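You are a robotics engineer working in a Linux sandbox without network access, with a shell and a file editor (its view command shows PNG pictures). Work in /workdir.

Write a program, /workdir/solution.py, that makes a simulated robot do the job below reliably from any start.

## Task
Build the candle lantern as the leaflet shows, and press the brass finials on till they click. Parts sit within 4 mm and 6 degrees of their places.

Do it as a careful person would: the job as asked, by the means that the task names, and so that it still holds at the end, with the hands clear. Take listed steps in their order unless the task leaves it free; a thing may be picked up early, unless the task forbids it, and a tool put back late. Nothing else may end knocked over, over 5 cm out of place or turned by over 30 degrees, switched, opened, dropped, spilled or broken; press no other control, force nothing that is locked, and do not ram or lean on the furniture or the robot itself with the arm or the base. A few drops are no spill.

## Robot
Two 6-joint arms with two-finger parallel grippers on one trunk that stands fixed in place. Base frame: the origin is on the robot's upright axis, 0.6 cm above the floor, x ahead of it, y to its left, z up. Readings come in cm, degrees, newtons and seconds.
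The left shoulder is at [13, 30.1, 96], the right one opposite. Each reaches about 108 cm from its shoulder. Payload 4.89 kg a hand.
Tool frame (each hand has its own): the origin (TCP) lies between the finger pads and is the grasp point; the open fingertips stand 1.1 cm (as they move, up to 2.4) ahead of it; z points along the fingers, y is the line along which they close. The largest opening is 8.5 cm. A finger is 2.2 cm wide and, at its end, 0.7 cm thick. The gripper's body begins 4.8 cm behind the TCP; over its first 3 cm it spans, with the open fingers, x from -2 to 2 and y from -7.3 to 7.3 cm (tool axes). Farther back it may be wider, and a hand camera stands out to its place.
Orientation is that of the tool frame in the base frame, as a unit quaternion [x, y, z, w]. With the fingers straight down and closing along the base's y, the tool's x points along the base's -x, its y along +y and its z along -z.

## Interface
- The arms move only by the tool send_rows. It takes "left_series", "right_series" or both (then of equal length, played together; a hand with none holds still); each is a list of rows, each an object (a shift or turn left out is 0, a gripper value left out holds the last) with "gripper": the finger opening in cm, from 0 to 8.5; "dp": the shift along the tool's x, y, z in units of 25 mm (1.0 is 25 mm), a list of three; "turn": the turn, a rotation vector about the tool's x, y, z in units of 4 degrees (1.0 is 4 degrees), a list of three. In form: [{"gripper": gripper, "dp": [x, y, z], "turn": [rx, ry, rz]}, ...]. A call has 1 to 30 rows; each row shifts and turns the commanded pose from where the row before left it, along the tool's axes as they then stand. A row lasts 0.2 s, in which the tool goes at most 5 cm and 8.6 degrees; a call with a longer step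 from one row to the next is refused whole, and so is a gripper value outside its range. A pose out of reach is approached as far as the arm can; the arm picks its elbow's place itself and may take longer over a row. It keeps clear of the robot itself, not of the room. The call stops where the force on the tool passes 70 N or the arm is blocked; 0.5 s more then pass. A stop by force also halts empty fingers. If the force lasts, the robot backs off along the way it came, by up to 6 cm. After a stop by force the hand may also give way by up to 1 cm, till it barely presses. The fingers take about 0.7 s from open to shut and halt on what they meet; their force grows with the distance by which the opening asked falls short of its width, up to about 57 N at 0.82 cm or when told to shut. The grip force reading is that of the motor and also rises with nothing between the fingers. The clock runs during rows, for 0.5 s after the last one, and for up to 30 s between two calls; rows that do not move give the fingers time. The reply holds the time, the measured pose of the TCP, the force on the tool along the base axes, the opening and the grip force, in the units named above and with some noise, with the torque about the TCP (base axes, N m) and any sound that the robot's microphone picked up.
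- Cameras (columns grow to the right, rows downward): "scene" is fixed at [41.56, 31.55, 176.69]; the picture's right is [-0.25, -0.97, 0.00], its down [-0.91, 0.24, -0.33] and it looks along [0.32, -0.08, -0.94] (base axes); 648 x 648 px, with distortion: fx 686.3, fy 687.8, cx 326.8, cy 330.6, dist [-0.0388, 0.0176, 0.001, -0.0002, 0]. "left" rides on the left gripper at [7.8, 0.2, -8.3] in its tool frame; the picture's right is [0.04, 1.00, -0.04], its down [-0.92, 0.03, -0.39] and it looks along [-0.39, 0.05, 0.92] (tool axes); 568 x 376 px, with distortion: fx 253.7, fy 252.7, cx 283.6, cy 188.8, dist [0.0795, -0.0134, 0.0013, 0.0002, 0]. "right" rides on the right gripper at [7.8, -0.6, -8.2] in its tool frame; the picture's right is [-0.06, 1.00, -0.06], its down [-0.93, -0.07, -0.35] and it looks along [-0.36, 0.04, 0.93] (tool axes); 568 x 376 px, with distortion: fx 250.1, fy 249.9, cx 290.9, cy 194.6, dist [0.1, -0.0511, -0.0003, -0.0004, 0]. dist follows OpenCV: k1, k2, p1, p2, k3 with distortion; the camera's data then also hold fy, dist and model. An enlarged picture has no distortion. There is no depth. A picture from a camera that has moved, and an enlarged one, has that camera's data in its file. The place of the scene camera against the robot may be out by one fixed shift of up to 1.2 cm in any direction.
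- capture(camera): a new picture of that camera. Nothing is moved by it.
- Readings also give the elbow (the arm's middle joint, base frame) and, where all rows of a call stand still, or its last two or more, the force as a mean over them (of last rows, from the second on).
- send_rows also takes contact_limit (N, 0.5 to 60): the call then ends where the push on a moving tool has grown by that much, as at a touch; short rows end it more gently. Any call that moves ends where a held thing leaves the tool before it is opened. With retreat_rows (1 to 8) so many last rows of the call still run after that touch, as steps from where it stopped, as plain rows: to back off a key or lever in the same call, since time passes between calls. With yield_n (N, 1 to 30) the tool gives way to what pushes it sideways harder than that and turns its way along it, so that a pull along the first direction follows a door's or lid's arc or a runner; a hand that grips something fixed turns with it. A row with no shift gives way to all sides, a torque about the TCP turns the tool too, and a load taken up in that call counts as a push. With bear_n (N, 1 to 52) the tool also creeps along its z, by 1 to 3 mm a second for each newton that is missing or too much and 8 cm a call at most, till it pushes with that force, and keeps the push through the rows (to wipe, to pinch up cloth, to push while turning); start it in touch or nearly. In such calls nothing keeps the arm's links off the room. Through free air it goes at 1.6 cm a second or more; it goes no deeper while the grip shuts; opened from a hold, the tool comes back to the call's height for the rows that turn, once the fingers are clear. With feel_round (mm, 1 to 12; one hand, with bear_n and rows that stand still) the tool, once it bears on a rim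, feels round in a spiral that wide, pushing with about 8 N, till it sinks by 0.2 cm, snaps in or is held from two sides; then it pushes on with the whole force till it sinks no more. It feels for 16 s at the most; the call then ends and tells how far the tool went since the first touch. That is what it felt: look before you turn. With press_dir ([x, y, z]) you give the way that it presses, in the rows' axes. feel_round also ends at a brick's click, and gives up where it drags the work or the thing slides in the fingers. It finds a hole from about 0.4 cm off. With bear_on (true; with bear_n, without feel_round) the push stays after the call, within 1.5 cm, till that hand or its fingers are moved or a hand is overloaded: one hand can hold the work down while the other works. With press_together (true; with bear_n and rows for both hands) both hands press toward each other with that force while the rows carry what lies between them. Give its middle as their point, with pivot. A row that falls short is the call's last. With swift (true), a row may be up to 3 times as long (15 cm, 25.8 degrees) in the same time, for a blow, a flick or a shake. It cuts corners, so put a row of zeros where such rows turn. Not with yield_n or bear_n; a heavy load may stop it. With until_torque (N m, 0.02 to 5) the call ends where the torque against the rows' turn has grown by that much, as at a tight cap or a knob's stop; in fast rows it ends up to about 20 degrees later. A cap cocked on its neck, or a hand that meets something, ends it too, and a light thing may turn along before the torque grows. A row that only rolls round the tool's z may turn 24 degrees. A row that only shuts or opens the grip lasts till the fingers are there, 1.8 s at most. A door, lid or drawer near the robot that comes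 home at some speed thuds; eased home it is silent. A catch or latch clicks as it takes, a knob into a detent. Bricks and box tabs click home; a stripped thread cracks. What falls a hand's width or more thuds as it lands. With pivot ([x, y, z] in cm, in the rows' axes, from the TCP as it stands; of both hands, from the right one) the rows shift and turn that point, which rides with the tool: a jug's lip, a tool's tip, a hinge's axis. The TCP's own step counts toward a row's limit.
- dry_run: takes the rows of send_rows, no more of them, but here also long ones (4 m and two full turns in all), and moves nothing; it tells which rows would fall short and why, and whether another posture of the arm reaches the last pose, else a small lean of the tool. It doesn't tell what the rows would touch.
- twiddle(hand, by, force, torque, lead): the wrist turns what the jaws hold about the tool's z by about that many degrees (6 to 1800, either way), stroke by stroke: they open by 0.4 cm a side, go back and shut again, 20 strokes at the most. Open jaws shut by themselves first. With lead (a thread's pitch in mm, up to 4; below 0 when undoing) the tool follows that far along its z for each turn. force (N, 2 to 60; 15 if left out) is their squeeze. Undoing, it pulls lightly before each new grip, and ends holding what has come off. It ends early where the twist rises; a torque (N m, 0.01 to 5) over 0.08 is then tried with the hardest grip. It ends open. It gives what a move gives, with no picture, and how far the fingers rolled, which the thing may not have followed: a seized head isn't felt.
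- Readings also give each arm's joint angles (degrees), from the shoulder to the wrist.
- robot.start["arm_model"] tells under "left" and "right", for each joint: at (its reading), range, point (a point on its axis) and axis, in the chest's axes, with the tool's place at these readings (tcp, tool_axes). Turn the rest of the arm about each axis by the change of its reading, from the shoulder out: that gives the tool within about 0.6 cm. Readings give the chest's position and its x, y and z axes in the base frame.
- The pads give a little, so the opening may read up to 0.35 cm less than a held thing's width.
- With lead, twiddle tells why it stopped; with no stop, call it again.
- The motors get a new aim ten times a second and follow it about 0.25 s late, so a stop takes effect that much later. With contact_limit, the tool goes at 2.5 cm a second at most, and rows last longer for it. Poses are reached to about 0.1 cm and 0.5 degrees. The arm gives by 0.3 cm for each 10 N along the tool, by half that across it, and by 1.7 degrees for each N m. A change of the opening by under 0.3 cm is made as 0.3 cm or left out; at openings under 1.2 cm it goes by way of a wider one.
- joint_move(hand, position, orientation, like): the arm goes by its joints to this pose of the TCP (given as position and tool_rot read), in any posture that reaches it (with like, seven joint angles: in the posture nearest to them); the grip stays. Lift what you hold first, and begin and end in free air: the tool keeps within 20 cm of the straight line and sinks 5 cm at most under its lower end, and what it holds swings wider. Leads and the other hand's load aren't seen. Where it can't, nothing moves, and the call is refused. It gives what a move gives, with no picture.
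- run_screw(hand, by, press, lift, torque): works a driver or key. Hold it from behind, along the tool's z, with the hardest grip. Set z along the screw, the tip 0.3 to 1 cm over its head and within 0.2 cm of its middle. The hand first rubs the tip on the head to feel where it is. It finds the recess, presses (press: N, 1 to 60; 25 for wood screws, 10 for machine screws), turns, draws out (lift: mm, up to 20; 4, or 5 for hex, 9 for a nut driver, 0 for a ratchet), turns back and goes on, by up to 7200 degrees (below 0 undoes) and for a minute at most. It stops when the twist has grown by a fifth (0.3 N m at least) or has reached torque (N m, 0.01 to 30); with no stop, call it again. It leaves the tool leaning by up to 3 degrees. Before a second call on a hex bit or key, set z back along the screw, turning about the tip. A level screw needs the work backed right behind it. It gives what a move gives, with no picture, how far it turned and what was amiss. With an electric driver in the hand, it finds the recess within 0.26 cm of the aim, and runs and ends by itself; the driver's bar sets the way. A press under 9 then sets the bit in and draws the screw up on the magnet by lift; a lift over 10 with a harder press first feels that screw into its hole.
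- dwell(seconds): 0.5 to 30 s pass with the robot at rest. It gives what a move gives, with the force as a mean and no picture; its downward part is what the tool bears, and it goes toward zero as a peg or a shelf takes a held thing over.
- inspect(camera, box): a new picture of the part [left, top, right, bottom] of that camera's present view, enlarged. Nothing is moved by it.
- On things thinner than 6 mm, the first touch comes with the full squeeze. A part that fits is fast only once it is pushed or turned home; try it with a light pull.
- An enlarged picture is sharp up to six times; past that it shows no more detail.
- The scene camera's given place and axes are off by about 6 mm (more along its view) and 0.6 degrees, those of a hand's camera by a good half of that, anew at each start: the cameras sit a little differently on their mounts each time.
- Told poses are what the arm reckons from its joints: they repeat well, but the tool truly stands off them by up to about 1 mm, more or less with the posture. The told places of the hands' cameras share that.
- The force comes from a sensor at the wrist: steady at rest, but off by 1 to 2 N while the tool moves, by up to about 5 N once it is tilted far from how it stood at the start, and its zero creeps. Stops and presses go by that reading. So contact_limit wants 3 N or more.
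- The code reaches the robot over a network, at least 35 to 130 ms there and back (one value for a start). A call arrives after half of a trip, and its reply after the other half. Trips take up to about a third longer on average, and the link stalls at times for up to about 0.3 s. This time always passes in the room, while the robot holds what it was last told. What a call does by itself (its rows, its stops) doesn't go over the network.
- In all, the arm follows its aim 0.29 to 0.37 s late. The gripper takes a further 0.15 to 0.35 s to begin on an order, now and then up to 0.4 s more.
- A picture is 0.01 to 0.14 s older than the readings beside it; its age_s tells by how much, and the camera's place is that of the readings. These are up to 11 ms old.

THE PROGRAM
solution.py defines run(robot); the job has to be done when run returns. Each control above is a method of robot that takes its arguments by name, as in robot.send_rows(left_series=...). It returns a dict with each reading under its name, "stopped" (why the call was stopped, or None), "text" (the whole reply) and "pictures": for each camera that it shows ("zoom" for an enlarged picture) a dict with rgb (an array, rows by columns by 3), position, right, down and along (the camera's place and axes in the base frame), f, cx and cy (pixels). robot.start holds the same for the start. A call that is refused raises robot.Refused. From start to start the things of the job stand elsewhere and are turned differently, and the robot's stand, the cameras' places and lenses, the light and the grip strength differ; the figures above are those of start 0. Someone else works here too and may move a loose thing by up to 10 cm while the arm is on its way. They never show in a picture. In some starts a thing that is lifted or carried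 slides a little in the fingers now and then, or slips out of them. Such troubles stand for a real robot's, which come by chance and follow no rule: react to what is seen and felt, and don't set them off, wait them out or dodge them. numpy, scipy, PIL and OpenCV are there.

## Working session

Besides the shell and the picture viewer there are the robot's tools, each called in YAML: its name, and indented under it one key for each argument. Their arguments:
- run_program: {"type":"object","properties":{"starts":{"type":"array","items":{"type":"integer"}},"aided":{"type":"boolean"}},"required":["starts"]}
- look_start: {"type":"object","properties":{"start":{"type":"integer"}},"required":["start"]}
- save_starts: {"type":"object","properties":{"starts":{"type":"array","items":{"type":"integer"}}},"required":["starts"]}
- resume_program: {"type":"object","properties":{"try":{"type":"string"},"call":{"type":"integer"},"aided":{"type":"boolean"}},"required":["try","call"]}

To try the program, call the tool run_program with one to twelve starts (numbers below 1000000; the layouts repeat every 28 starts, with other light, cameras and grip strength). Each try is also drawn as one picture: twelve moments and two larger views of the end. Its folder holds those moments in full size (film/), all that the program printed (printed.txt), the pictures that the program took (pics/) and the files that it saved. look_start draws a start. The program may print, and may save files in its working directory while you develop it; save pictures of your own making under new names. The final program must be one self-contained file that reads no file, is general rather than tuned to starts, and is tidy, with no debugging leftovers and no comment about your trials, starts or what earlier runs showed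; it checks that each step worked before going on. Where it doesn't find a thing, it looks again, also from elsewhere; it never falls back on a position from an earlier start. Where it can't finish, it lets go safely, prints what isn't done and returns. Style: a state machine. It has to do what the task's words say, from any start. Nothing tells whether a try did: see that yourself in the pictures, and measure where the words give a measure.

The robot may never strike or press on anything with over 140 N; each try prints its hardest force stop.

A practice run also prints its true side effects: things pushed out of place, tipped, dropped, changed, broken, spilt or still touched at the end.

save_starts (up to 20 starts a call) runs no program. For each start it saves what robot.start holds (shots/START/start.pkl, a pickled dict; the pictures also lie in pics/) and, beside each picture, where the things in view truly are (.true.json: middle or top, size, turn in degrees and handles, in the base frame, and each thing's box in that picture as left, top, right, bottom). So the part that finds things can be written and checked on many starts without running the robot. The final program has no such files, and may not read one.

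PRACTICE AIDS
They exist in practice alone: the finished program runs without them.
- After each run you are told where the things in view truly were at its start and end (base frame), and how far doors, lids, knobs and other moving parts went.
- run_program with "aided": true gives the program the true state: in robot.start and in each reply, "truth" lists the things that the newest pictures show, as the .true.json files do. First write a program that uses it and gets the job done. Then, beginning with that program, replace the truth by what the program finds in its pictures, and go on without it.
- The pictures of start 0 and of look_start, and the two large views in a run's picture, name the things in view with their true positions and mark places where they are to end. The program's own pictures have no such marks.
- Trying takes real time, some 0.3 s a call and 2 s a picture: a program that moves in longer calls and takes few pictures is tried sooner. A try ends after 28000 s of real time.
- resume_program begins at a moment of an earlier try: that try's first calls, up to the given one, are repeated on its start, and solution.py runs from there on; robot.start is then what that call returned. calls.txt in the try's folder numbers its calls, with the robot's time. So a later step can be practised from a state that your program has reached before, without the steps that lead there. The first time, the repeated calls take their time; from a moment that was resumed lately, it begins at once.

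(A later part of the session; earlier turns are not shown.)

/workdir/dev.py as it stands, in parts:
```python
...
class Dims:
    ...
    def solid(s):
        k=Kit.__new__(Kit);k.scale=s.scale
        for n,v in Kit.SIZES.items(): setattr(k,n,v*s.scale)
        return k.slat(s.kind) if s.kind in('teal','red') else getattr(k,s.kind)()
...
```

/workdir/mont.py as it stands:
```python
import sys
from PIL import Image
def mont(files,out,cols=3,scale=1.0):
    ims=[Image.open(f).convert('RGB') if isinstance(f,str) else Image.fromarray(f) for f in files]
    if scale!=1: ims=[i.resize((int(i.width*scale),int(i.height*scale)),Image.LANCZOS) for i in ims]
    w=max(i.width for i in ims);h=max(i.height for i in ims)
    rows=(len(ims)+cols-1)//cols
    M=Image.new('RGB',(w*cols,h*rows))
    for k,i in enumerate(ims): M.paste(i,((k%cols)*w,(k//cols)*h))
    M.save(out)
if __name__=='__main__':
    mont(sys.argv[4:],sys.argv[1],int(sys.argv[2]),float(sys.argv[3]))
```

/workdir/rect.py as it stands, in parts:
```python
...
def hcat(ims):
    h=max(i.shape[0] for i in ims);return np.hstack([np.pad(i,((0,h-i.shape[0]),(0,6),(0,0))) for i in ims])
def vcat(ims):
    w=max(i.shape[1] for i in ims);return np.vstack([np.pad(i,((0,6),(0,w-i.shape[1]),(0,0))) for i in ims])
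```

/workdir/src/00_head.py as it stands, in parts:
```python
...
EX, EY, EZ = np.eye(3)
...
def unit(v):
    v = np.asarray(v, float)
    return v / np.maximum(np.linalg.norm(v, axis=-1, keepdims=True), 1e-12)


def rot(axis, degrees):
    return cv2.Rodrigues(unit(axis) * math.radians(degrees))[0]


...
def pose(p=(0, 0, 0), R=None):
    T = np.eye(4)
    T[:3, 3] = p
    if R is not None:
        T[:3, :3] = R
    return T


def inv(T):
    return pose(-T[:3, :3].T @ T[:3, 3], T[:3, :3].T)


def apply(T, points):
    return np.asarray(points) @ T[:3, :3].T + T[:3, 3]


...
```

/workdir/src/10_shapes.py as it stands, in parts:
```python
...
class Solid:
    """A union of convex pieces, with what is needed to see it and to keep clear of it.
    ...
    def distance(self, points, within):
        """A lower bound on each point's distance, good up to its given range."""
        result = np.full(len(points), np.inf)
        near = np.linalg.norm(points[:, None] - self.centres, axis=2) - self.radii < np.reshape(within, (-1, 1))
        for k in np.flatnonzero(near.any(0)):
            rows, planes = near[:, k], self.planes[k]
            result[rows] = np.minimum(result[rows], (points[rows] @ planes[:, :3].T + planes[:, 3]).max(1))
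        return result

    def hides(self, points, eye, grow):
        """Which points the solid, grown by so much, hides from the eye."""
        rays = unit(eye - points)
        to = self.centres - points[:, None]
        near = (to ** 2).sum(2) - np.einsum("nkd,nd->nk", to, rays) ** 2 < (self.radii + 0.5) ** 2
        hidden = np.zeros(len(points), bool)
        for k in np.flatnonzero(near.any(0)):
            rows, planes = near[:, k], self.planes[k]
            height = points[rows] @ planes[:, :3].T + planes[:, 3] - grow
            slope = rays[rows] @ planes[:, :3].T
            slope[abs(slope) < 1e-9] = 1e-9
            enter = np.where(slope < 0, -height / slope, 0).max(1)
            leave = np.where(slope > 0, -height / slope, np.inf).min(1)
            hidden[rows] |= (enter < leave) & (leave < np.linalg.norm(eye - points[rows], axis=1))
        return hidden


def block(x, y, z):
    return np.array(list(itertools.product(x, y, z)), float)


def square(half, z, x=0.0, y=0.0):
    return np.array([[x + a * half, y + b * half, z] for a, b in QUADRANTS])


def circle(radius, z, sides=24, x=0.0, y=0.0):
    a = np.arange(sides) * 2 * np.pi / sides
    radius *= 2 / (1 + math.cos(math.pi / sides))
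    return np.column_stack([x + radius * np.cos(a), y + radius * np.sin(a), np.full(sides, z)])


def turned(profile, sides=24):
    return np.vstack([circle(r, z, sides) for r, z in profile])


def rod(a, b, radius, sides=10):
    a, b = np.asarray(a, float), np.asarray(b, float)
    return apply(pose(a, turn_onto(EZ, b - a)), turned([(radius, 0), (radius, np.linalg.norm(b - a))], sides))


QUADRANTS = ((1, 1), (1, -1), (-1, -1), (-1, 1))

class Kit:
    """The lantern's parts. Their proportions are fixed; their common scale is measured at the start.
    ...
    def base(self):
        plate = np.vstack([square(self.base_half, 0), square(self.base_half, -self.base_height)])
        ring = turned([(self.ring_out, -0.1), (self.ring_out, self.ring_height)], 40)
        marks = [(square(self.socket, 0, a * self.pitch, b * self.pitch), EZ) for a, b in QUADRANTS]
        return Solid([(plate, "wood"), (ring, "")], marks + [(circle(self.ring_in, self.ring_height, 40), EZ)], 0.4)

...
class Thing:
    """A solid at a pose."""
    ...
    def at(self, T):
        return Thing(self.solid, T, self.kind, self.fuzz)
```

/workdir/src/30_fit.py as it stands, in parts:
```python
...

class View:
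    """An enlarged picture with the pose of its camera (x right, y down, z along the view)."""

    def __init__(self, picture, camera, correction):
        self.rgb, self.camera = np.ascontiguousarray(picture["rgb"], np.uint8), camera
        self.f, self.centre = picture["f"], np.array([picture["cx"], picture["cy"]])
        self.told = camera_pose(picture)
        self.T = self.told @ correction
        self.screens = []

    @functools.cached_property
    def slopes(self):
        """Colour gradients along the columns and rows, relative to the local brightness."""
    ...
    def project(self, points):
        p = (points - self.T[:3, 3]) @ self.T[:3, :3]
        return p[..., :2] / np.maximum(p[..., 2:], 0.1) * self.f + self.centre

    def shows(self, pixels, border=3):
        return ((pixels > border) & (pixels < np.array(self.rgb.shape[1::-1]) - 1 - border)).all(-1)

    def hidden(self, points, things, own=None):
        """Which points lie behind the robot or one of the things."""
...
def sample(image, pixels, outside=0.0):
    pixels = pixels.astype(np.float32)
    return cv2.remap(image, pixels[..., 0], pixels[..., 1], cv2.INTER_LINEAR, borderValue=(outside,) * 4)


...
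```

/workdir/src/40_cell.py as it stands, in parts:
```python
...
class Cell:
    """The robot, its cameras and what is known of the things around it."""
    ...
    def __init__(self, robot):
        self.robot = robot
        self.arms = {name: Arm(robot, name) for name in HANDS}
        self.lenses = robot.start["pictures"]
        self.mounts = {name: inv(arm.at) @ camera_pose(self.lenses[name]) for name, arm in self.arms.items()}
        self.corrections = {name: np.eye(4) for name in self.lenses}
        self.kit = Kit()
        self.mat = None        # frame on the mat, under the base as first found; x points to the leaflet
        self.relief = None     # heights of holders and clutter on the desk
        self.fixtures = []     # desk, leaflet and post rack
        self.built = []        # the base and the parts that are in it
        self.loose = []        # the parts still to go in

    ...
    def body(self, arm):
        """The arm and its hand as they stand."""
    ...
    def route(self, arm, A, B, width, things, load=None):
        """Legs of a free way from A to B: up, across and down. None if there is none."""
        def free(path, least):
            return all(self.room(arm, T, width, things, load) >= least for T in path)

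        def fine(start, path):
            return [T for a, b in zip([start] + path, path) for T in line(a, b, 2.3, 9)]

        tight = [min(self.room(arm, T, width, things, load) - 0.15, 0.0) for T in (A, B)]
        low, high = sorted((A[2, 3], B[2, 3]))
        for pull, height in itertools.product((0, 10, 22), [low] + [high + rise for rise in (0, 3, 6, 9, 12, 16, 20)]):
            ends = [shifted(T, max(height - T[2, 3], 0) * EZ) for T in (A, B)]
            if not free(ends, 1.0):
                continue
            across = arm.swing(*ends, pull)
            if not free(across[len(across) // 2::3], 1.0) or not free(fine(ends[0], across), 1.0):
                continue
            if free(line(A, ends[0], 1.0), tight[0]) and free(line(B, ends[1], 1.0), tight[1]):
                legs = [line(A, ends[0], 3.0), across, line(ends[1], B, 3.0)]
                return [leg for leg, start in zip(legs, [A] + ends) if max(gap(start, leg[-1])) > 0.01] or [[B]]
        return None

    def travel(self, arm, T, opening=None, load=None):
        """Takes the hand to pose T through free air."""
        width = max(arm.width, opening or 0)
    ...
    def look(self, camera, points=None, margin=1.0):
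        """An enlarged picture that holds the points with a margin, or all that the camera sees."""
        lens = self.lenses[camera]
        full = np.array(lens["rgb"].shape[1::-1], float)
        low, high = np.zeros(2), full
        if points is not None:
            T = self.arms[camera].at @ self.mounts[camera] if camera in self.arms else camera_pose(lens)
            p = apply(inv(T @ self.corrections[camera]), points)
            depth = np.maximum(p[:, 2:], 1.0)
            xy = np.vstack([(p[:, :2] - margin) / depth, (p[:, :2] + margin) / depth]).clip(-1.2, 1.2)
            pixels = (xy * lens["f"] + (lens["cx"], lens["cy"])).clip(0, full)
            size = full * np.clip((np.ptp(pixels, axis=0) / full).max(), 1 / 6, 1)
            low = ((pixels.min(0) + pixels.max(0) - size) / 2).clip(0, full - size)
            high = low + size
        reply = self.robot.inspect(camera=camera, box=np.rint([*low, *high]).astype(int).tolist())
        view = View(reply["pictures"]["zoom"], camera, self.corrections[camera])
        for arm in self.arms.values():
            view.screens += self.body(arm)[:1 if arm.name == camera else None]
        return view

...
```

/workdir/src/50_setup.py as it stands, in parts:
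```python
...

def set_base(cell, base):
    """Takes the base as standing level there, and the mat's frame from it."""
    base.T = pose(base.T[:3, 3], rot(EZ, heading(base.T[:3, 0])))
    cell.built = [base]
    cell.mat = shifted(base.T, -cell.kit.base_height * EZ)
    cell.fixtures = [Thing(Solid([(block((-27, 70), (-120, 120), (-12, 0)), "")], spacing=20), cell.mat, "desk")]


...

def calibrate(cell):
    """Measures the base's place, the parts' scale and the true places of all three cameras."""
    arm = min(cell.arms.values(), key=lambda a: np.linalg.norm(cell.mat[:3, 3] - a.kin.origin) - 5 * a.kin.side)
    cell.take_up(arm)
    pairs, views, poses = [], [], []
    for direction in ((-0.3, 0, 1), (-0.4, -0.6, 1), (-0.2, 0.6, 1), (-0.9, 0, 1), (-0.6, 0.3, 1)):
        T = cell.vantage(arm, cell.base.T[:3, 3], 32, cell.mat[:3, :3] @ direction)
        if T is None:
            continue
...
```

```bash
cd /workdir && cat >> dev.py <<'EOF'
class FakeRobot:
    class Refused(Exception): pass
    def __init__(s,start): s.start=start
SURV=[0,1,2,3,4,5,6,7,8,37,10,11,12,13,14,15,16,17,57]
def survey_log(s):
    "-> cell (calibrated), {tag:[views]}"
    f=sorted(glob.glob(f'/workdir/runs/00[89]_start{s}/log.pkl')+glob.glob(f'/workdir/runs/010_start{s}/log.pkl'))[0]
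    L=pickle.load(open(f,'rb'));cell=Cell(FakeRobot(L['start']));cell.kit=Kit(L['scale']);cell.corrections=L['corrections']
    set_base(cell,Thing(cell.kit.solids['base'],L['base'],'base'));V={}
    for tag,cam,png,f,c,told,st in L['views']:
        v=View(dict(rgb=cv2.imdecode(png,1),f=f,cx=c[0],cy=c[1],position=told[:3,3],right=told[:3,0],down=told[:3,1],along=told[:3,2]),cam,cell.corrections[cam])
        for n,a in cell.arms.items():
            a.at,a.joints,a.width=st[n];a.aim=a.at.copy();v.screens+=cell.body(a)[:1 if n==cam else None]
        V.setdefault(tag,[]).append(v)
    return cell,V
def truth(s): return json.load(open(f'/workdir/shots/{s}/pics/000_scene.true.json'))['things']
EOF
cat > tmp/t.py <<'EOF'
from dev import *
cell,V=survey_log(1)
for k,v in V.items(): print(k,[(x.camera,x.rgb.shape,round(x.f)) for x in v])
Image.fromarray(vcat([hcat([v.rgb for v in V['tile']]),hcat([v.rgb for v in V['survey'][:2]]),hcat([v.rgb for v in V['survey'][2:]])])).save('tmp/a.png')
EOF
./py tmp/t.py
```

```text
first [('scene', (648, 648, 3), 562)]
cal [('left', (377, 568, 3), 366), ('left', (377, 568, 3), 467), ('left', (377, 568, 3), 374), ('left', (377, 568, 3), 641), ('left', (377, 568, 3), 376), ('left', (377, 568, 3), 537)]
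survey [('left', (377, 568, 3), 294), ('left', (377, 568, 3), 294), ('left', (377, 568, 3), 294), ('right', (377, 568, 3), 276)]
onlook [('scene', (648, 648, 3), 2901), ('right', (377, 568, 3), 371), ('right', (377, 568, 3), 1113)]
tile [('scene', (648, 648, 3), 1476), ('scene', (648, 648, 3), 1516), ('scene', (648, 648, 3), 1473)]
leaflet [('scene', (648, 648, 3), 1352)]
all [('scene', (648, 648, 3), 562), ('left', (377, 568, 3), 294), ('right', (377, 568, 3), 276)]
```

View /workdir/tmp/a.png

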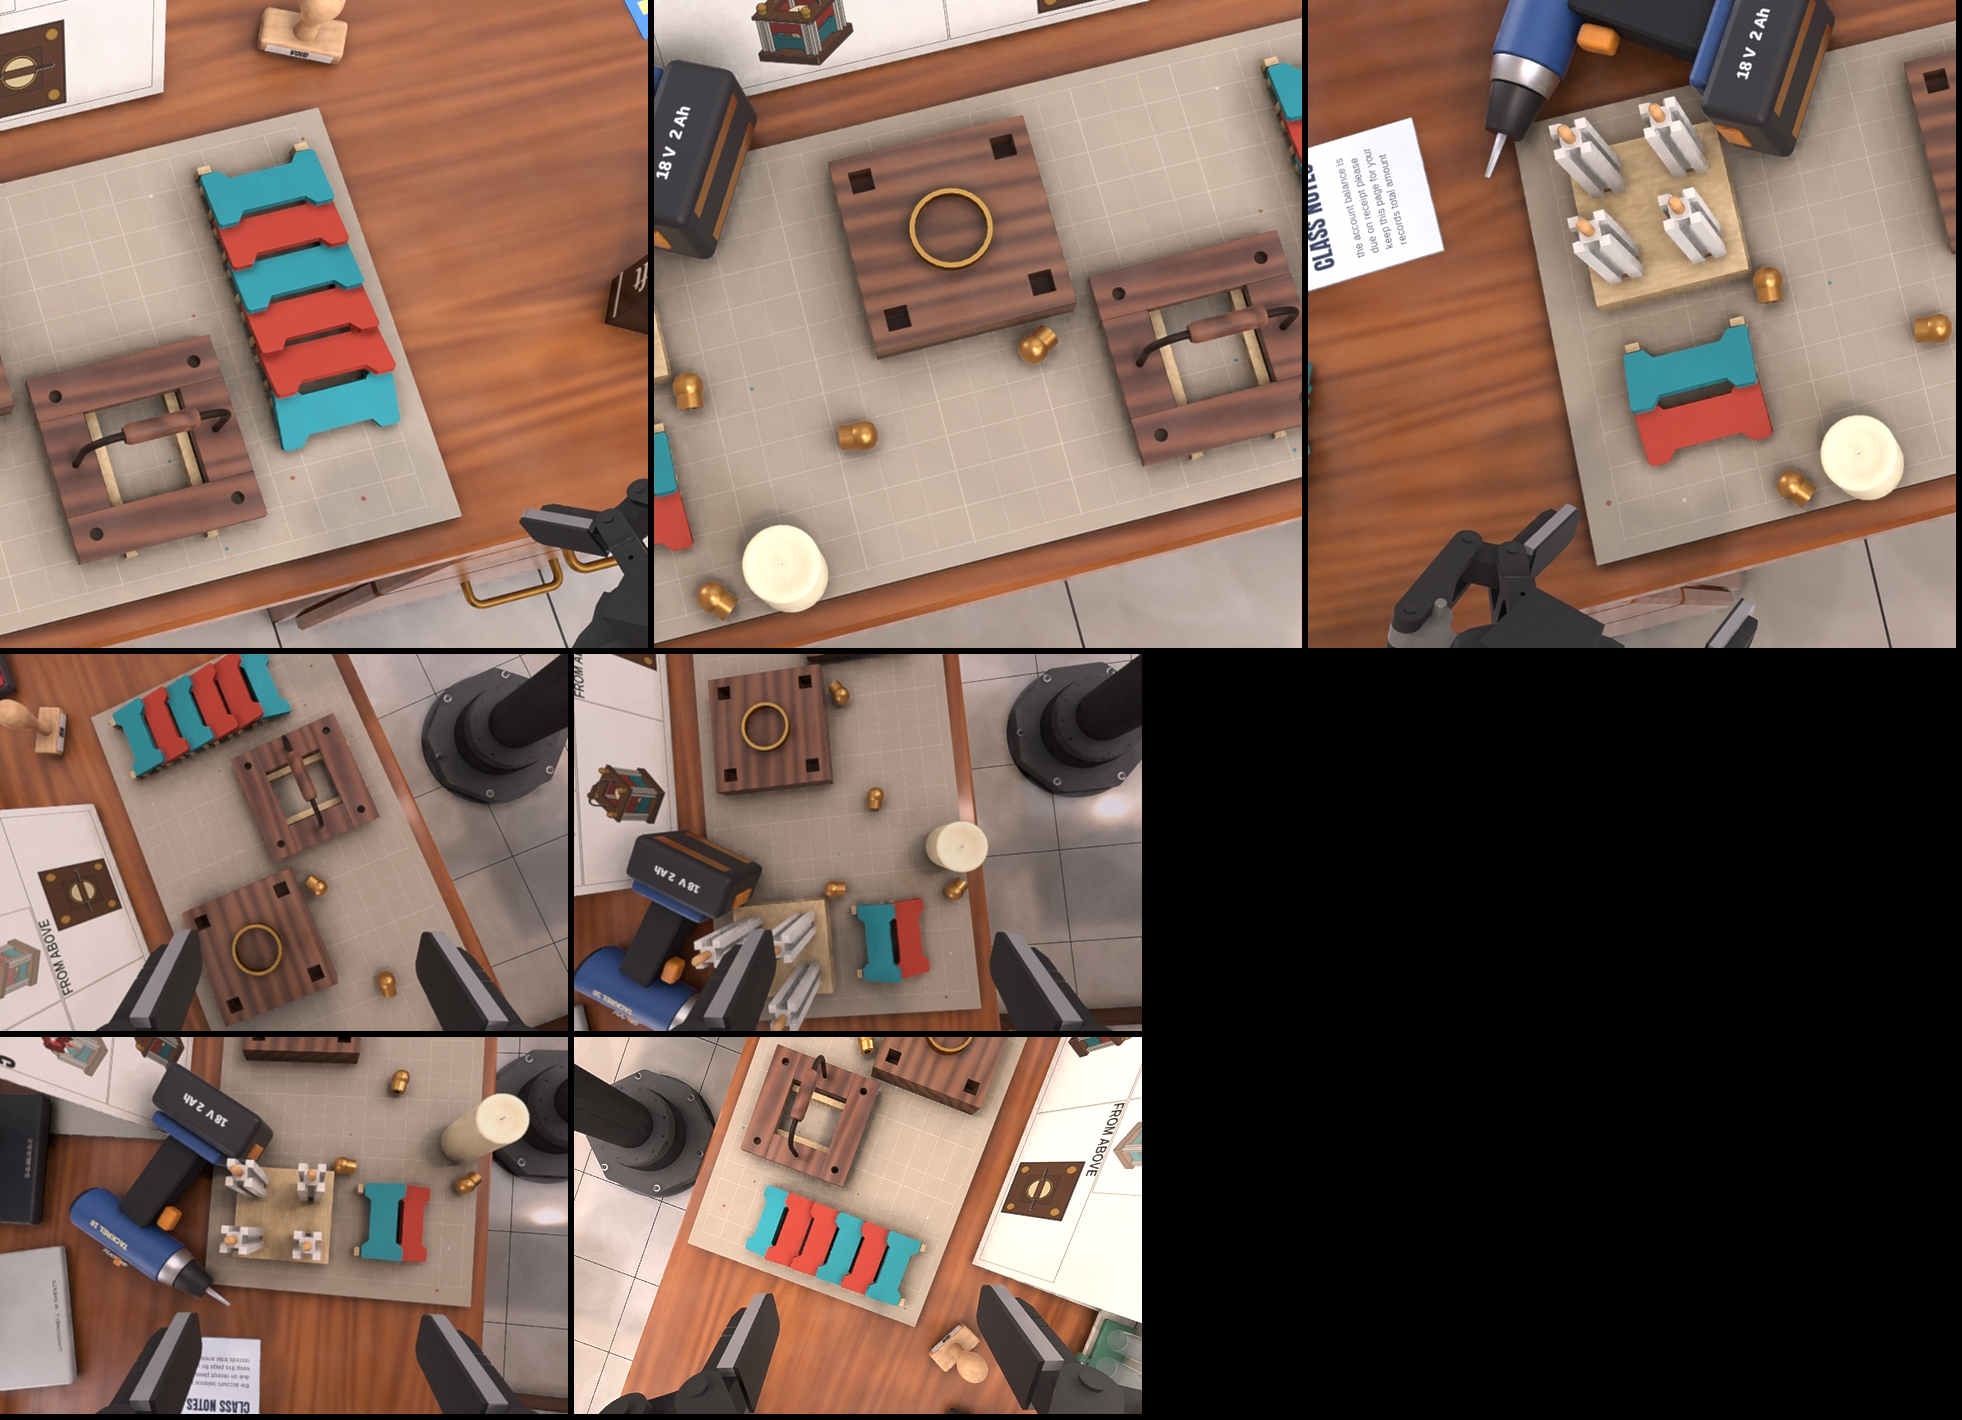

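```bash
cd /workdir && cat > tmp/t.py <<'EOF'
from dev import *
ims=[]
for s in [2,3,7,8,37,10,13,15]:
    cell,V=survey_log(s)
    ims+=[V['tile'][0].rgb,V['tile'][2].rgb]
mont(ims,'tmp/a.png',4,0.72)
EOF
./py tmp/t.py
```

```text
(no output)
```

View /workdir/tmp/a.png

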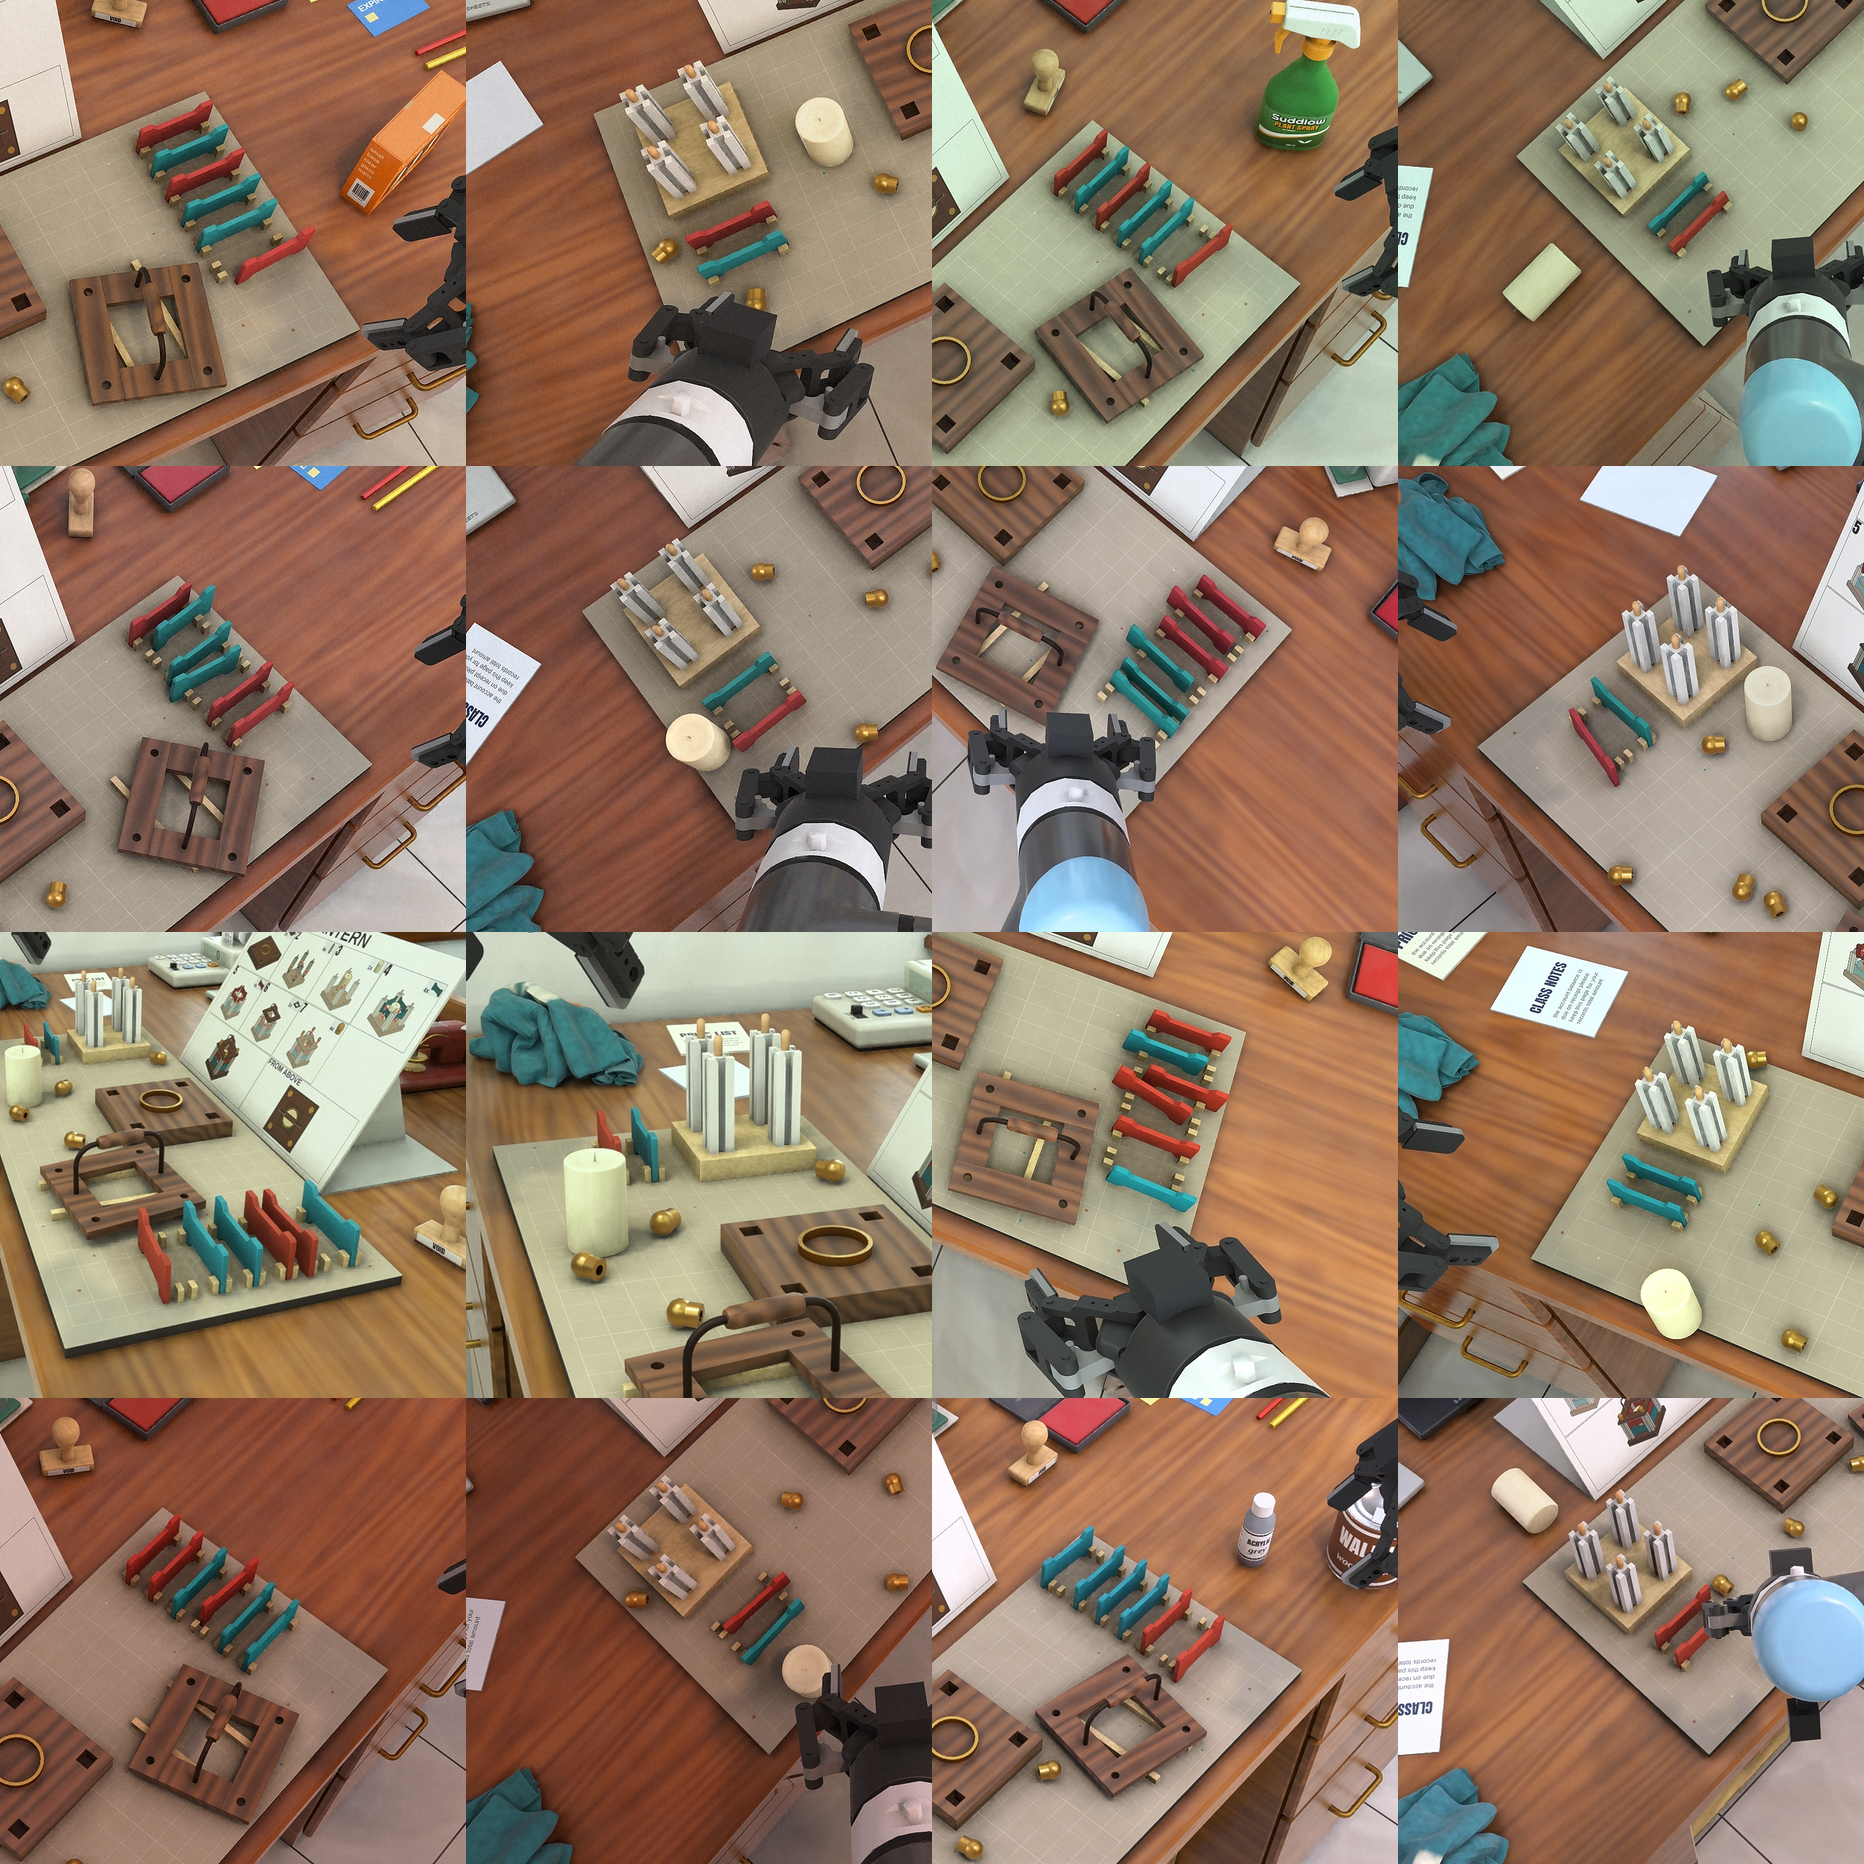

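```bash
cd /workdir && cat > tmp/col.py <<'EOF'
from dev import *
KIND={'grooved post':'post','teal slat':'teal','red slat':'red','pillar candle':'candle','lantern top':'top','brass finial':'finial'}
D={}
for s in SURV:
    cell,V=survey_log(s);k=cell.kit;views=V['survey']+V['tile']
    th=[]
    for t in truth(s):
        kind=KIND[t['name']];so=k.solids[kind];R=rot(EZ,t['yaw'])
        if kind=='finial': so=Solid([(turned([(.4,-.6),(.7,-.2),(.7,.2),(.4,.6)]),'brass')],spacing=.15)
        elif t['tilt']>5: continue
        th.append(Thing(so,pose(t['centre']-R@so.centre,R),kind))
    posts=np.mean([t.T[:3,3] for t in th if t.kind=='post'],0)
    th.append(Thing(Solid([(block((-4.8,4.8),(-4.5,4.5),(0,2.05)),'pine')]),pose([*posts[:2],cell.table],cell.mat[:3,:3])))
    th.append(cell.base)
    for t in th:t.fuzz=.15
    mats=[]
    for v in views:
        g=apply(cell.mat,np.array([(x,y,0) for x in np.arange(-20,7,1.) for y in np.arange(-32,32,1.)]))
        px=v.project(g);ok=v.shows(px)&~v.hidden(g,th)
        im=cv2.GaussianBlur(v.rgb.astype(np.float32),(0,0),.7)
        c=sample(im,px[ok][None])[0];m=np.median(c,0);mats.append((v.camera[0],m.round().astype(int).tolist()))
        def add(n,c):
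            L=np.log((c+6)/(m+6));D.setdefault(n,[]).append(np.c_[L[:,0]-L[:,1],L[:,2]-L[:,1],L.mean(1),np.full(len(c),s)])
        add('mat',c)
        g=apply(cell.mat,np.array([(x,y*sg,-1.1) for x in np.arange(-20,10,1.) for y in np.arange(37,41,1.) for sg in(1,-1)]))
        px=v.project(g);ok=v.shows(px)&~v.hidden(g,th)
        if ok.any(): add('desk',sample(im,px[ok][None])[0])
        for t in th:
            p=apply(t.T,t.solid.skin[:,:3]);n=t.solid.skin[:,3:]@t.T[:3,:3].T
            px=v.project(p);ok=v.shows(px)&((unit(v.T[:3,3]-p)*n).sum(1)>.35)
            ok&=cKDTree(t.solid.edges[t.solid.edges[:,12]>0,:3].reshape(-1,3) if (t.solid.edges[:,12]>0).any() and t.kind!='finial' else np.full((1,3),99)).query(t.solid.skin[:,:3])[0]>.2
            ok[ok]=~v.hidden(p[ok],th,t)
            for cn in set(t.solid.skin_colour)-{''}:
                o=ok&(t.solid.skin_colour==cn)
                if o.any(): add(str(cn),sample(im,px[o][None])[0])
    print(s,mats[0],mats[1],mats[3],mats[-3],mats[-1])
D={k:np.vstack(v) for k,v in D.items()};pickle.dump(D,open('tmp/col.pkl','wb'))
for k,v in D.items(): print(k,len(v),*[np.percentile(v[:,i],[1,10,50,90,99]).round(2) for i in range(3)])
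import matplotlib
EOF
./py tmp/col.py
```

```text
0 ('l', [211, 182, 155]) ('l', [195, 168, 141]) ('r', [179, 166, 148]) ('s', [192, 174, 150]) ('s', [181, 161, 137])
1 ('l', [161, 136, 126]) ('l', [154, 131, 118]) ('r', [212, 176, 159]) ('s', [184, 163, 152]) ('s', [173, 149, 139])
2 ('l', [180, 172, 148]) ('l', [194, 185, 158]) ('r', [153, 135, 110]) ('s', [165, 148, 124]) ('s', [160, 144, 117])
3 ('l', [164, 160, 127]) ('l', [191, 187, 149]) ('r', [163, 165, 134]) ('s', [165, 172, 142]) ('s', [167, 175, 144])
4 ('l', [197, 178, 149]) ('l', [209, 189, 159]) ('r', [216, 202, 174]) ('s', [204, 184, 156]) ('s', [205, 185, 157])
5 ('l', [206, 173, 153]) ('l', [184, 154, 136]) ('r', [187, 159, 143]) ('s', [191, 166, 149]) ('s', [183, 156, 138])
6 ('l', [179, 169, 149]) ('l', [169, 159, 140]) ('r', [171, 162, 142]) ('s', [181, 173, 154]) ('s', [178, 169, 150])
7 ('l', [166, 153, 136]) ('l', [150, 137, 122]) ('l', [162, 147, 131]) ('s', [159, 148, 134]) ('s', [160, 148, 134])
8 ('l', [149, 135, 126]) ('l', [162, 146, 135]) ('l', [167, 149, 137]) ('s', [167, 157, 146]) ('s', [171, 160, 149])
37 ('l', [177, 174, 138]) ('l', [171, 166, 131]) ('r', [160, 162, 129]) ('s', [187, 184, 149]) ('s', [189, 185, 149])
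10 ('l', [174, 172, 144]) ('l', [173, 170, 142]) ('r', [157, 156, 132]) ('s', [170, 166, 138]) ('s', [178, 174, 144])
11 ('l', [159, 146, 132]) ('l', [159, 145, 131]) ('l', [145, 130, 117]) ('s', [185, 164, 147]) ('s', [186, 164, 146])
12 ('l', [195, 176, 150]) ('l', [189, 170, 143]) ('r', [160, 152, 130]) ('s', [192, 172, 144]) ('s', [189, 169, 139])
13 ('l', [154, 132, 115]) ('l', [139, 116, 101]) ('r', [182, 152, 131]) ('s', [147, 118, 101]) ('s', [150, 118, 100])
14 ('l', [196, 179, 142]) ('l', [187, 170, 136]) ('r', [179, 162, 129]) ('s', [174, 165, 133]) ('s', [180, 170, 138])
15 ('l', [135, 119, 107]) ('l', [167, 147, 134]) ('l', [157, 138, 125]) ('s', [180, 163, 150]) ('s', [177, 158, 144])
16 ('l', [161, 149, 120]) ('l', [157, 143, 114]) ('r', [180, 169, 137]) ('s', [186, 167, 135]) ('s', [178, 160, 127])
17 ('l', [189, 169, 146]) ('l', [184, 164, 140]) ('l', [186, 166, 141]) ('s', [172, 168, 150]) ('s', [167, 160, 143])
57 ('l', [175, 162, 148]) ('l', [165, 155, 137]) ('r', [156, 140, 128]) ('s', [157, 147, 137]) ('s', [154, 148, 133])
mat 83732 [-0.09 -0.01 -0.    0.03  0.24] [-0.31 -0.04 -0.    0.01  0.06] [-0.98 -0.48 -0.    0.09  0.16]
desk 10034 [0.01 0.25 0.32 0.39 0.44] [-0.43 -0.34 -0.22 -0.11  0.01] [-0.84 -0.64 -0.42 -0.26 -0.05]
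teal 28030 [-1.3  -1.17 -0.96 -0.58  0.06] [-0.18  0.08  0.17  0.23  0.31] [-1.28 -1.12 -0.77 -0.27 -0.16]
red 30597 [0.1  0.57 0.84 0.98 1.06] [-0.58 -0.38 -0.07  0.16  0.22] [-1.67 -1.35 -1.01 -0.42 -0.22]
wood 129607 [0.11 0.17 0.22 0.26 0.33] [-0.28 -0.15 -0.07 -0.01  0.02] [-1.7  -0.8  -0.51 -0.36 -0.27]
grey 20556 [-0.09 -0.07 -0.05 -0.02  0.05] [-0.06  0.05  0.08  0.11  0.13] [-0.77 -0.46 -0.03  0.24  0.36]
wax 18420 [-0.14 -0.09 -0.04  0.    0.04] [-0.13 -0.08 -0.04  0.02  0.1 ] [-0.48 -0.05  0.28  0.39  0.44]
brass 13606 [0.02 0.12 0.19 0.27 0.32] [-0.91 -0.75 -0.59 -0.44 -0.29] [-0.89 -0.72 -0.34 -0.03  0.18]
pine 25958 [0.02 0.04 0.06 0.08 0.11] [-0.25 -0.21 -0.17 -0.13 -0.09] [-0.57 -0.35 -0.14  0.02  0.11]Traceback (most recent call last):
  File "/workdir/tmp/col.py", line 39, in <module>
    import matplotlib
ModuleNotFoundError: No module named 'matplotlib'
```

```bash
cd /workdir && cat > tmp/t.py <<'EOF'
from dev import *
ims=[]
def plane(v,F,ra,rb,k):
    A,B=np.meshgrid(np.arange(ra[0],ra[1],1/k),np.arange(rb[1],rb[0],-1/k))
    im=sample(v.rgb,v.project(apply(F,np.dstack([A,B,A*0]))))
    for a in range(-20,21,10):
        for b in range(0,31,10): cv2.circle(im,(int((a-ra[0])*k),int((rb[1]-b)*k)),2,(0,0,255),-1)
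    return im
for s in [0,1,2,3,5,8,37,10,13,15,16,6]:
    cell,V=survey_log(s);t=np.radians(50)
    up=np.array([np.cos(t),0,np.sin(t)]);F=cell.mat@pose((10.5,0,-1.1),np.column_stack([-EY,up,np.cross(-EY,up)]))
    im=plane(V['leaflet'][0],F,(-28,28),(-5,38),7);cv2.putText(im,str(s),(5,20),0,.7,(255,255,0),2);ims.append(im)
mont(ims,'tmp/a.png',4,1)
EOF
./py tmp/t.py
```

```text
(no output)
```

View /workdir/tmp/a.png

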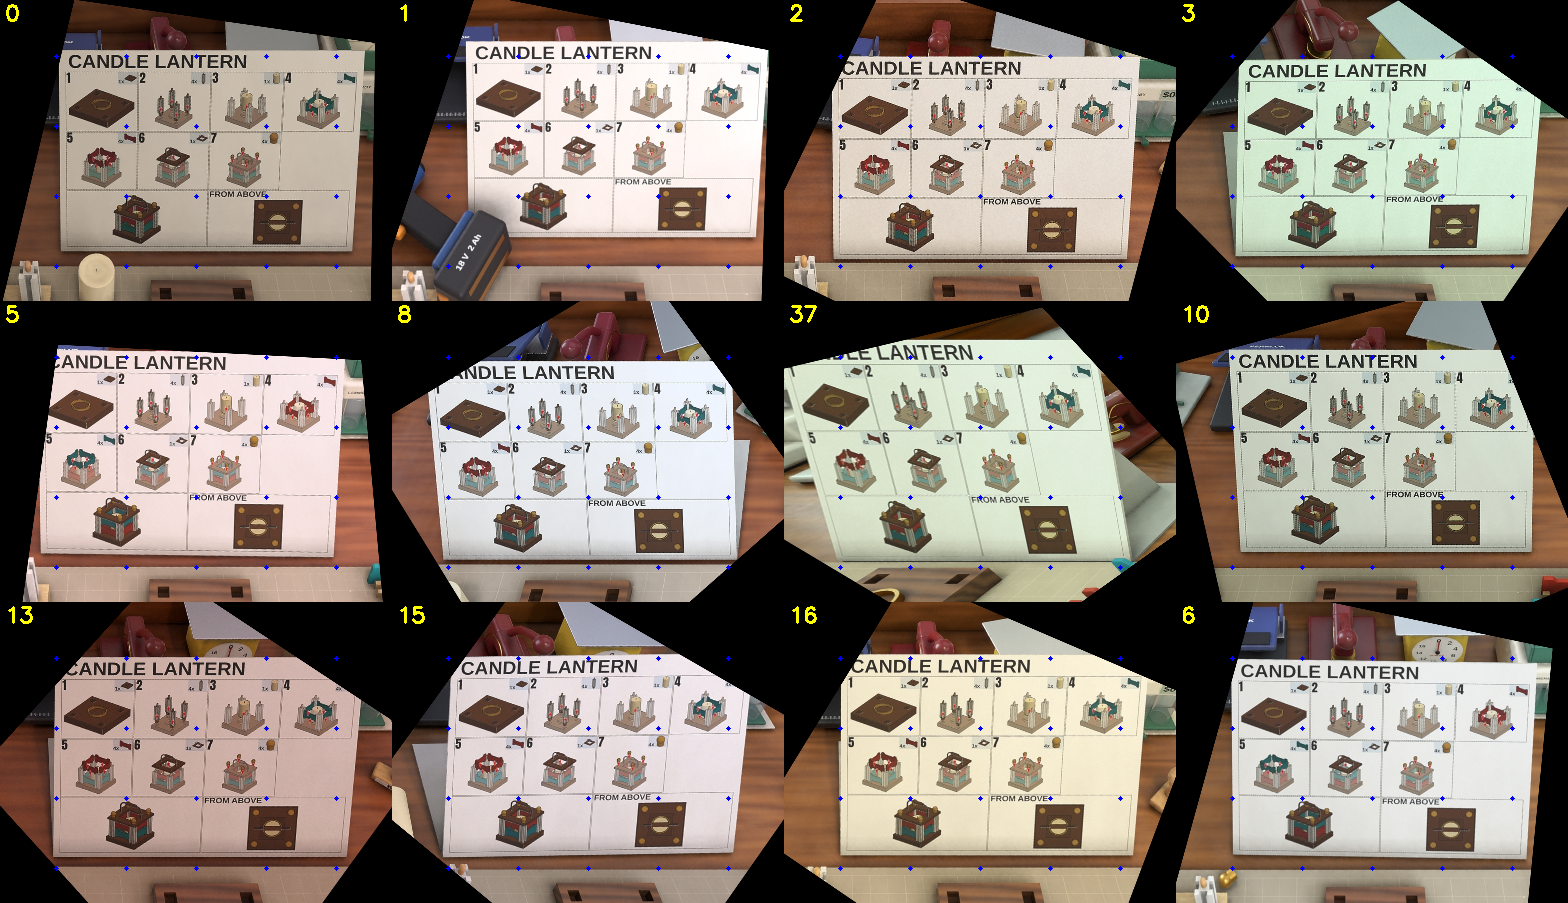

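```bash
cd /workdir && python3 - <<'EOF'
import re
s=open('src/10_shapes.py').read()
s=s.replace('''            hidden[rows] |= (enter < leave) & (leave < np.linalg.norm(eye - points[rows], axis=1))
        return hidden
''','''            hidden[rows] |= (enter < leave) & (leave < np.linalg.norm(eye - points[rows], axis=1))
        return hidden
''')
s=s.replace('''            rows, planes = near[:, k], self.planes[k]
            height = points[rows] @ planes[:, :3].T + planes[:, 3] - grow
            slope = rays[rows] @ planes[:, :3].T
            slope[abs(slope) < 1e-9] = 1e-9
            enter = np.where(slope < 0, -height / slope, 0).max(1)
            leave = np.where(slope > 0, -height / slope, np.inf).min(1)
            hidden[rows] |= (enter < leave) & (leave < np.linalg.norm(eye - points[rows], axis=1))
        return hidden
''','''            rows = near[:, k]
            enter, leave = self.crossing(k, points[rows], rays[rows], grow)
            hidden[rows] |= (enter < leave) & (leave < np.linalg.norm(eye - points[rows], axis=1))
        return hidden

    def crossing(self, piece, starts, rays, grow=0.0):
        """How far along each ray it enters and leaves a piece."""
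        planes = self.planes[piece]
        height = starts @ planes[:, :3].T + planes[:, 3] - grow
        slope = rays @ planes[:, :3].T
        slope[abs(slope) < 1e-9] = 1e-9
        at = -height / slope
        return np.where(slope < 0, at, 0).max(-1), np.where(slope > 0, at, np.inf).min(-1)
''')
open('src/10_shapes.py','w').write(s)
s=open('src/30_fit.py').read()
s=s.replace('''class View:
    """An enlarged picture with the pose of its camera (x right, y down, z along the view)."""

    def __init__(self, picture, camera, correction):
''','''# Mean and spread of log red/green, log blue/green and log brightness, all taken against the mat's.
PALETTE = dict(mat=((0.0, 0.0, -0.18), (0.022, 0.035, 0.28)), desk=((0.32, -0.22, -0.42), (0.06, 0.1, 0.25)),
               teal=((-0.92, 0.16, -0.72), (0.3, 0.08, 0.4)), red=((0.82, -0.1, -0.95), (0.17, 0.25, 0.4)),
               wood=((0.215, -0.07, -0.6), (0.045, 0.065, 0.3)), grey=((-0.05, 0.09, -0.05), (0.025, 0.03, 0.3)),
               wax=((-0.04, -0.03, 0.22), (0.04, 0.05, 0.17)), brass=((0.19, -0.6, -0.35), (0.07, 0.15, 0.3)),
               pine=((0.06, -0.19, -0.25), (0.03, 0.05, 0.3)), other=((0.0, 0.0, -0.7), (0.7, 0.7, 1.5)))
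COLOURS = list(PALETTE)


def tints(rgb):
    log = np.log(np.asarray(rgb, np.float32) + 6)
    return np.stack([log[..., 0] - log[..., 1], log[..., 2] - log[..., 1], log.mean(-1)], -1)


class View:
    """An enlarged picture with the pose of its camera (x right, y down, z along the view)."""

    def __init__(self, picture, camera, correction, mat_tint=None):
''')
s=s.replace('''        self.screens = []

''','''        self.mat_tint = mat_tint
        self.screens = []

    @functools.cached_property
    def colours(self):
        """For each colour of the palette, how likely each pixel is to show it."""
        smooth = cv2.GaussianBlur(self.rgb.astype(np.float32), (0, 0), 0.7)
        tint = tints(smooth) - self.mat_tint
        mat = (abs(tint) < (0.015, 0.02, 0.45)).all(-1)
        if mat.mean() > 0.04:
            tint[..., 2] -= np.percentile(tint[mat, 2], 60)
        grain = (2.0 / (smooth[..., 1] + 6)) ** 2
        odds = np.array([-0.5 * sum((tint[..., k] - mean[k]) ** 2 / (spread[k] ** 2 + grain)
                                    + np.log(spread[k] ** 2 + grain) for k in range(3))
                         for mean, spread in PALETTE.values()], np.float32)
        odds = np.exp(0.7 * (odds - odds.max(0)))
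        return dict(zip(COLOURS, odds / odds.sum(0)))

''',1)
s=s.replace('''        return hidden


def camera_pose''','''        return hidden

    def draw(self, thing):
        """Yields, for each piece of a thing, its window in the picture, its depth there and its colour."""
        back, size = inv(thing.T) @ self.T, self.rgb.shape[1::-1]
        for k, corners in enumerate(thing.solid.corners):
            pixels = self.project(apply(thing.T, corners))
            (left, top), (right, bottom) = np.clip([pixels.min(0), pixels.max(0) + 2], 0, size).astype(int)
            if left < right and top < bottom:
                v, u = np.mgrid[top:bottom, left:right]
                rays = np.dstack([u - self.centre[0], v - self.centre[1], np.full(u.shape, self.f)]) / self.f
                enter, leave = thing.solid.crossing(k, back[:3, 3], rays @ back[:3, :3].T)
                yield np.s_[top:bottom, left:right], np.where(enter < leave, enter, np.inf), thing.solid.colours[k]

    @functools.cached_property
    def screened(self):
        """The pixels that may show the robot."""
        mask = np.zeros(self.rgb.shape[:2], np.uint8)
        for thing in self.screens:
            for corners in thing.solid.corners:
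                pixels = self.project(apply(thing.T, corners)).clip(-1e4, 1e4)
                if ((apply(thing.T, corners) - self.T[:3, 3]) @ self.T[:3, 2]).max() > 1:
                    cv2.fillConvexPoly(mask, cv2.convexHull(pixels.astype(np.int32)), 1)
        return cv2.dilate(mask, np.ones((11, 11))) > 0


def camera_pose''')
open('src/30_fit.py','w').write(s)
s=open('src/40_cell.py').read()
s=s.replace('''        self.kit = Kit()
''','''        self.mat_tints = {}
        self.kit = Kit()
''')
s=s.replace('''camera, self.corrections[camera])
        for arm''','''camera, self.corrections[camera], self.mat_tints.get(camera))
        for arm''')
open('src/40_cell.py','w').write(s)
s=open('src/50_setup.py').read()
s=s.replace('''def calibrate(cell):''','''def learn_tint(cell, view):
    """Notes the colour in which this camera shows the mat around the base."""
    points = apply(cell.mat, np.array([(x, y, 0) for x in np.arange(-13, 7, 0.5) for y in np.arange(-13, 13, 0.5)]))
    points = points[view.shows(view.project(points)) & ~view.hidden(points, [Thing(cell.base.solid, cell.base.T, fuzz=1)])]
    tint = tints(sample(cv2.blur(view.rgb, (3, 3)), view.project(points)[None])[0])
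    alike = abs(tint[:, None, :2] - tint[:, :2]).max(2) < 0.02
    tint = tint[alike[alike.sum(1).argmax()]]
    cell.mat_tints[view.camera] = np.r_[np.median(tint[:, :2], 0), np.percentile(tint[:, 2], 75)].astype(np.float32)


def calibrate(cell):''')
s=s.replace('''    set_base(cell, base)
    return arm, views''','''    set_base(cell, base)
    learn_tint(cell, views[0])
    return arm''')
s=s.replace('''        return None
    cell.corrections[camera] = inv(view.told) @ view.T
    return view
''','''        return False
    cell.corrections[camera] = inv(view.told) @ view.T
    learn_tint(cell, view)
    return True
''')
open('src/50_setup.py','w').write(s)
s=open('dev.py').read()
s=s.replace('''    return cell,V
''','''    for v in [V['cal'][1],V['onlook'][0],V['onlook'][-1]]: learn_tint(cell,v)
    for vs in V.values():
        for v in vs: v.mat_tint=cell.mat_tints[v.camera]
    return cell,V
LC=np.array([(190,190,170),(120,60,20),(0,160,170),(220,0,0),(80,30,90),(130,170,255),(255,255,255),(255,190,0),(0,255,0),(0,0,0)],np.uint8)
def labels(v):
    im=LC[np.argmax(list(v.colours.values()),0)];im[v.screened]//=2;return im
''')
open('dev.py','w').write(s)
EOF
cat > tmp/t.py <<'EOF'
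from dev import *
ims=[]
for s in [1,3,8,13,37,15]:
    cell,V=survey_log(s);t=time.time()
    ims+=[labels(v) for v in (V['survey'][2],V['survey'][3])]+[cv2.resize(labels(V['tile'][k]),(377,377),interpolation=cv2.INTER_AREA) for k in (0,2)]
    print(time.time()-t)
Image.fromarray(vcat([hcat(ims[i:i+4]) for i in range(0,len(ims),4)])).resize((1600,1920)).save('tmp/a.png')
EOF
./py tmp/t.py
```

```text
0.26958298683166504
0.21947312355041504
0.2138669490814209
0.21821975708007812
0.22283482551574707
0.22326254844665527
```

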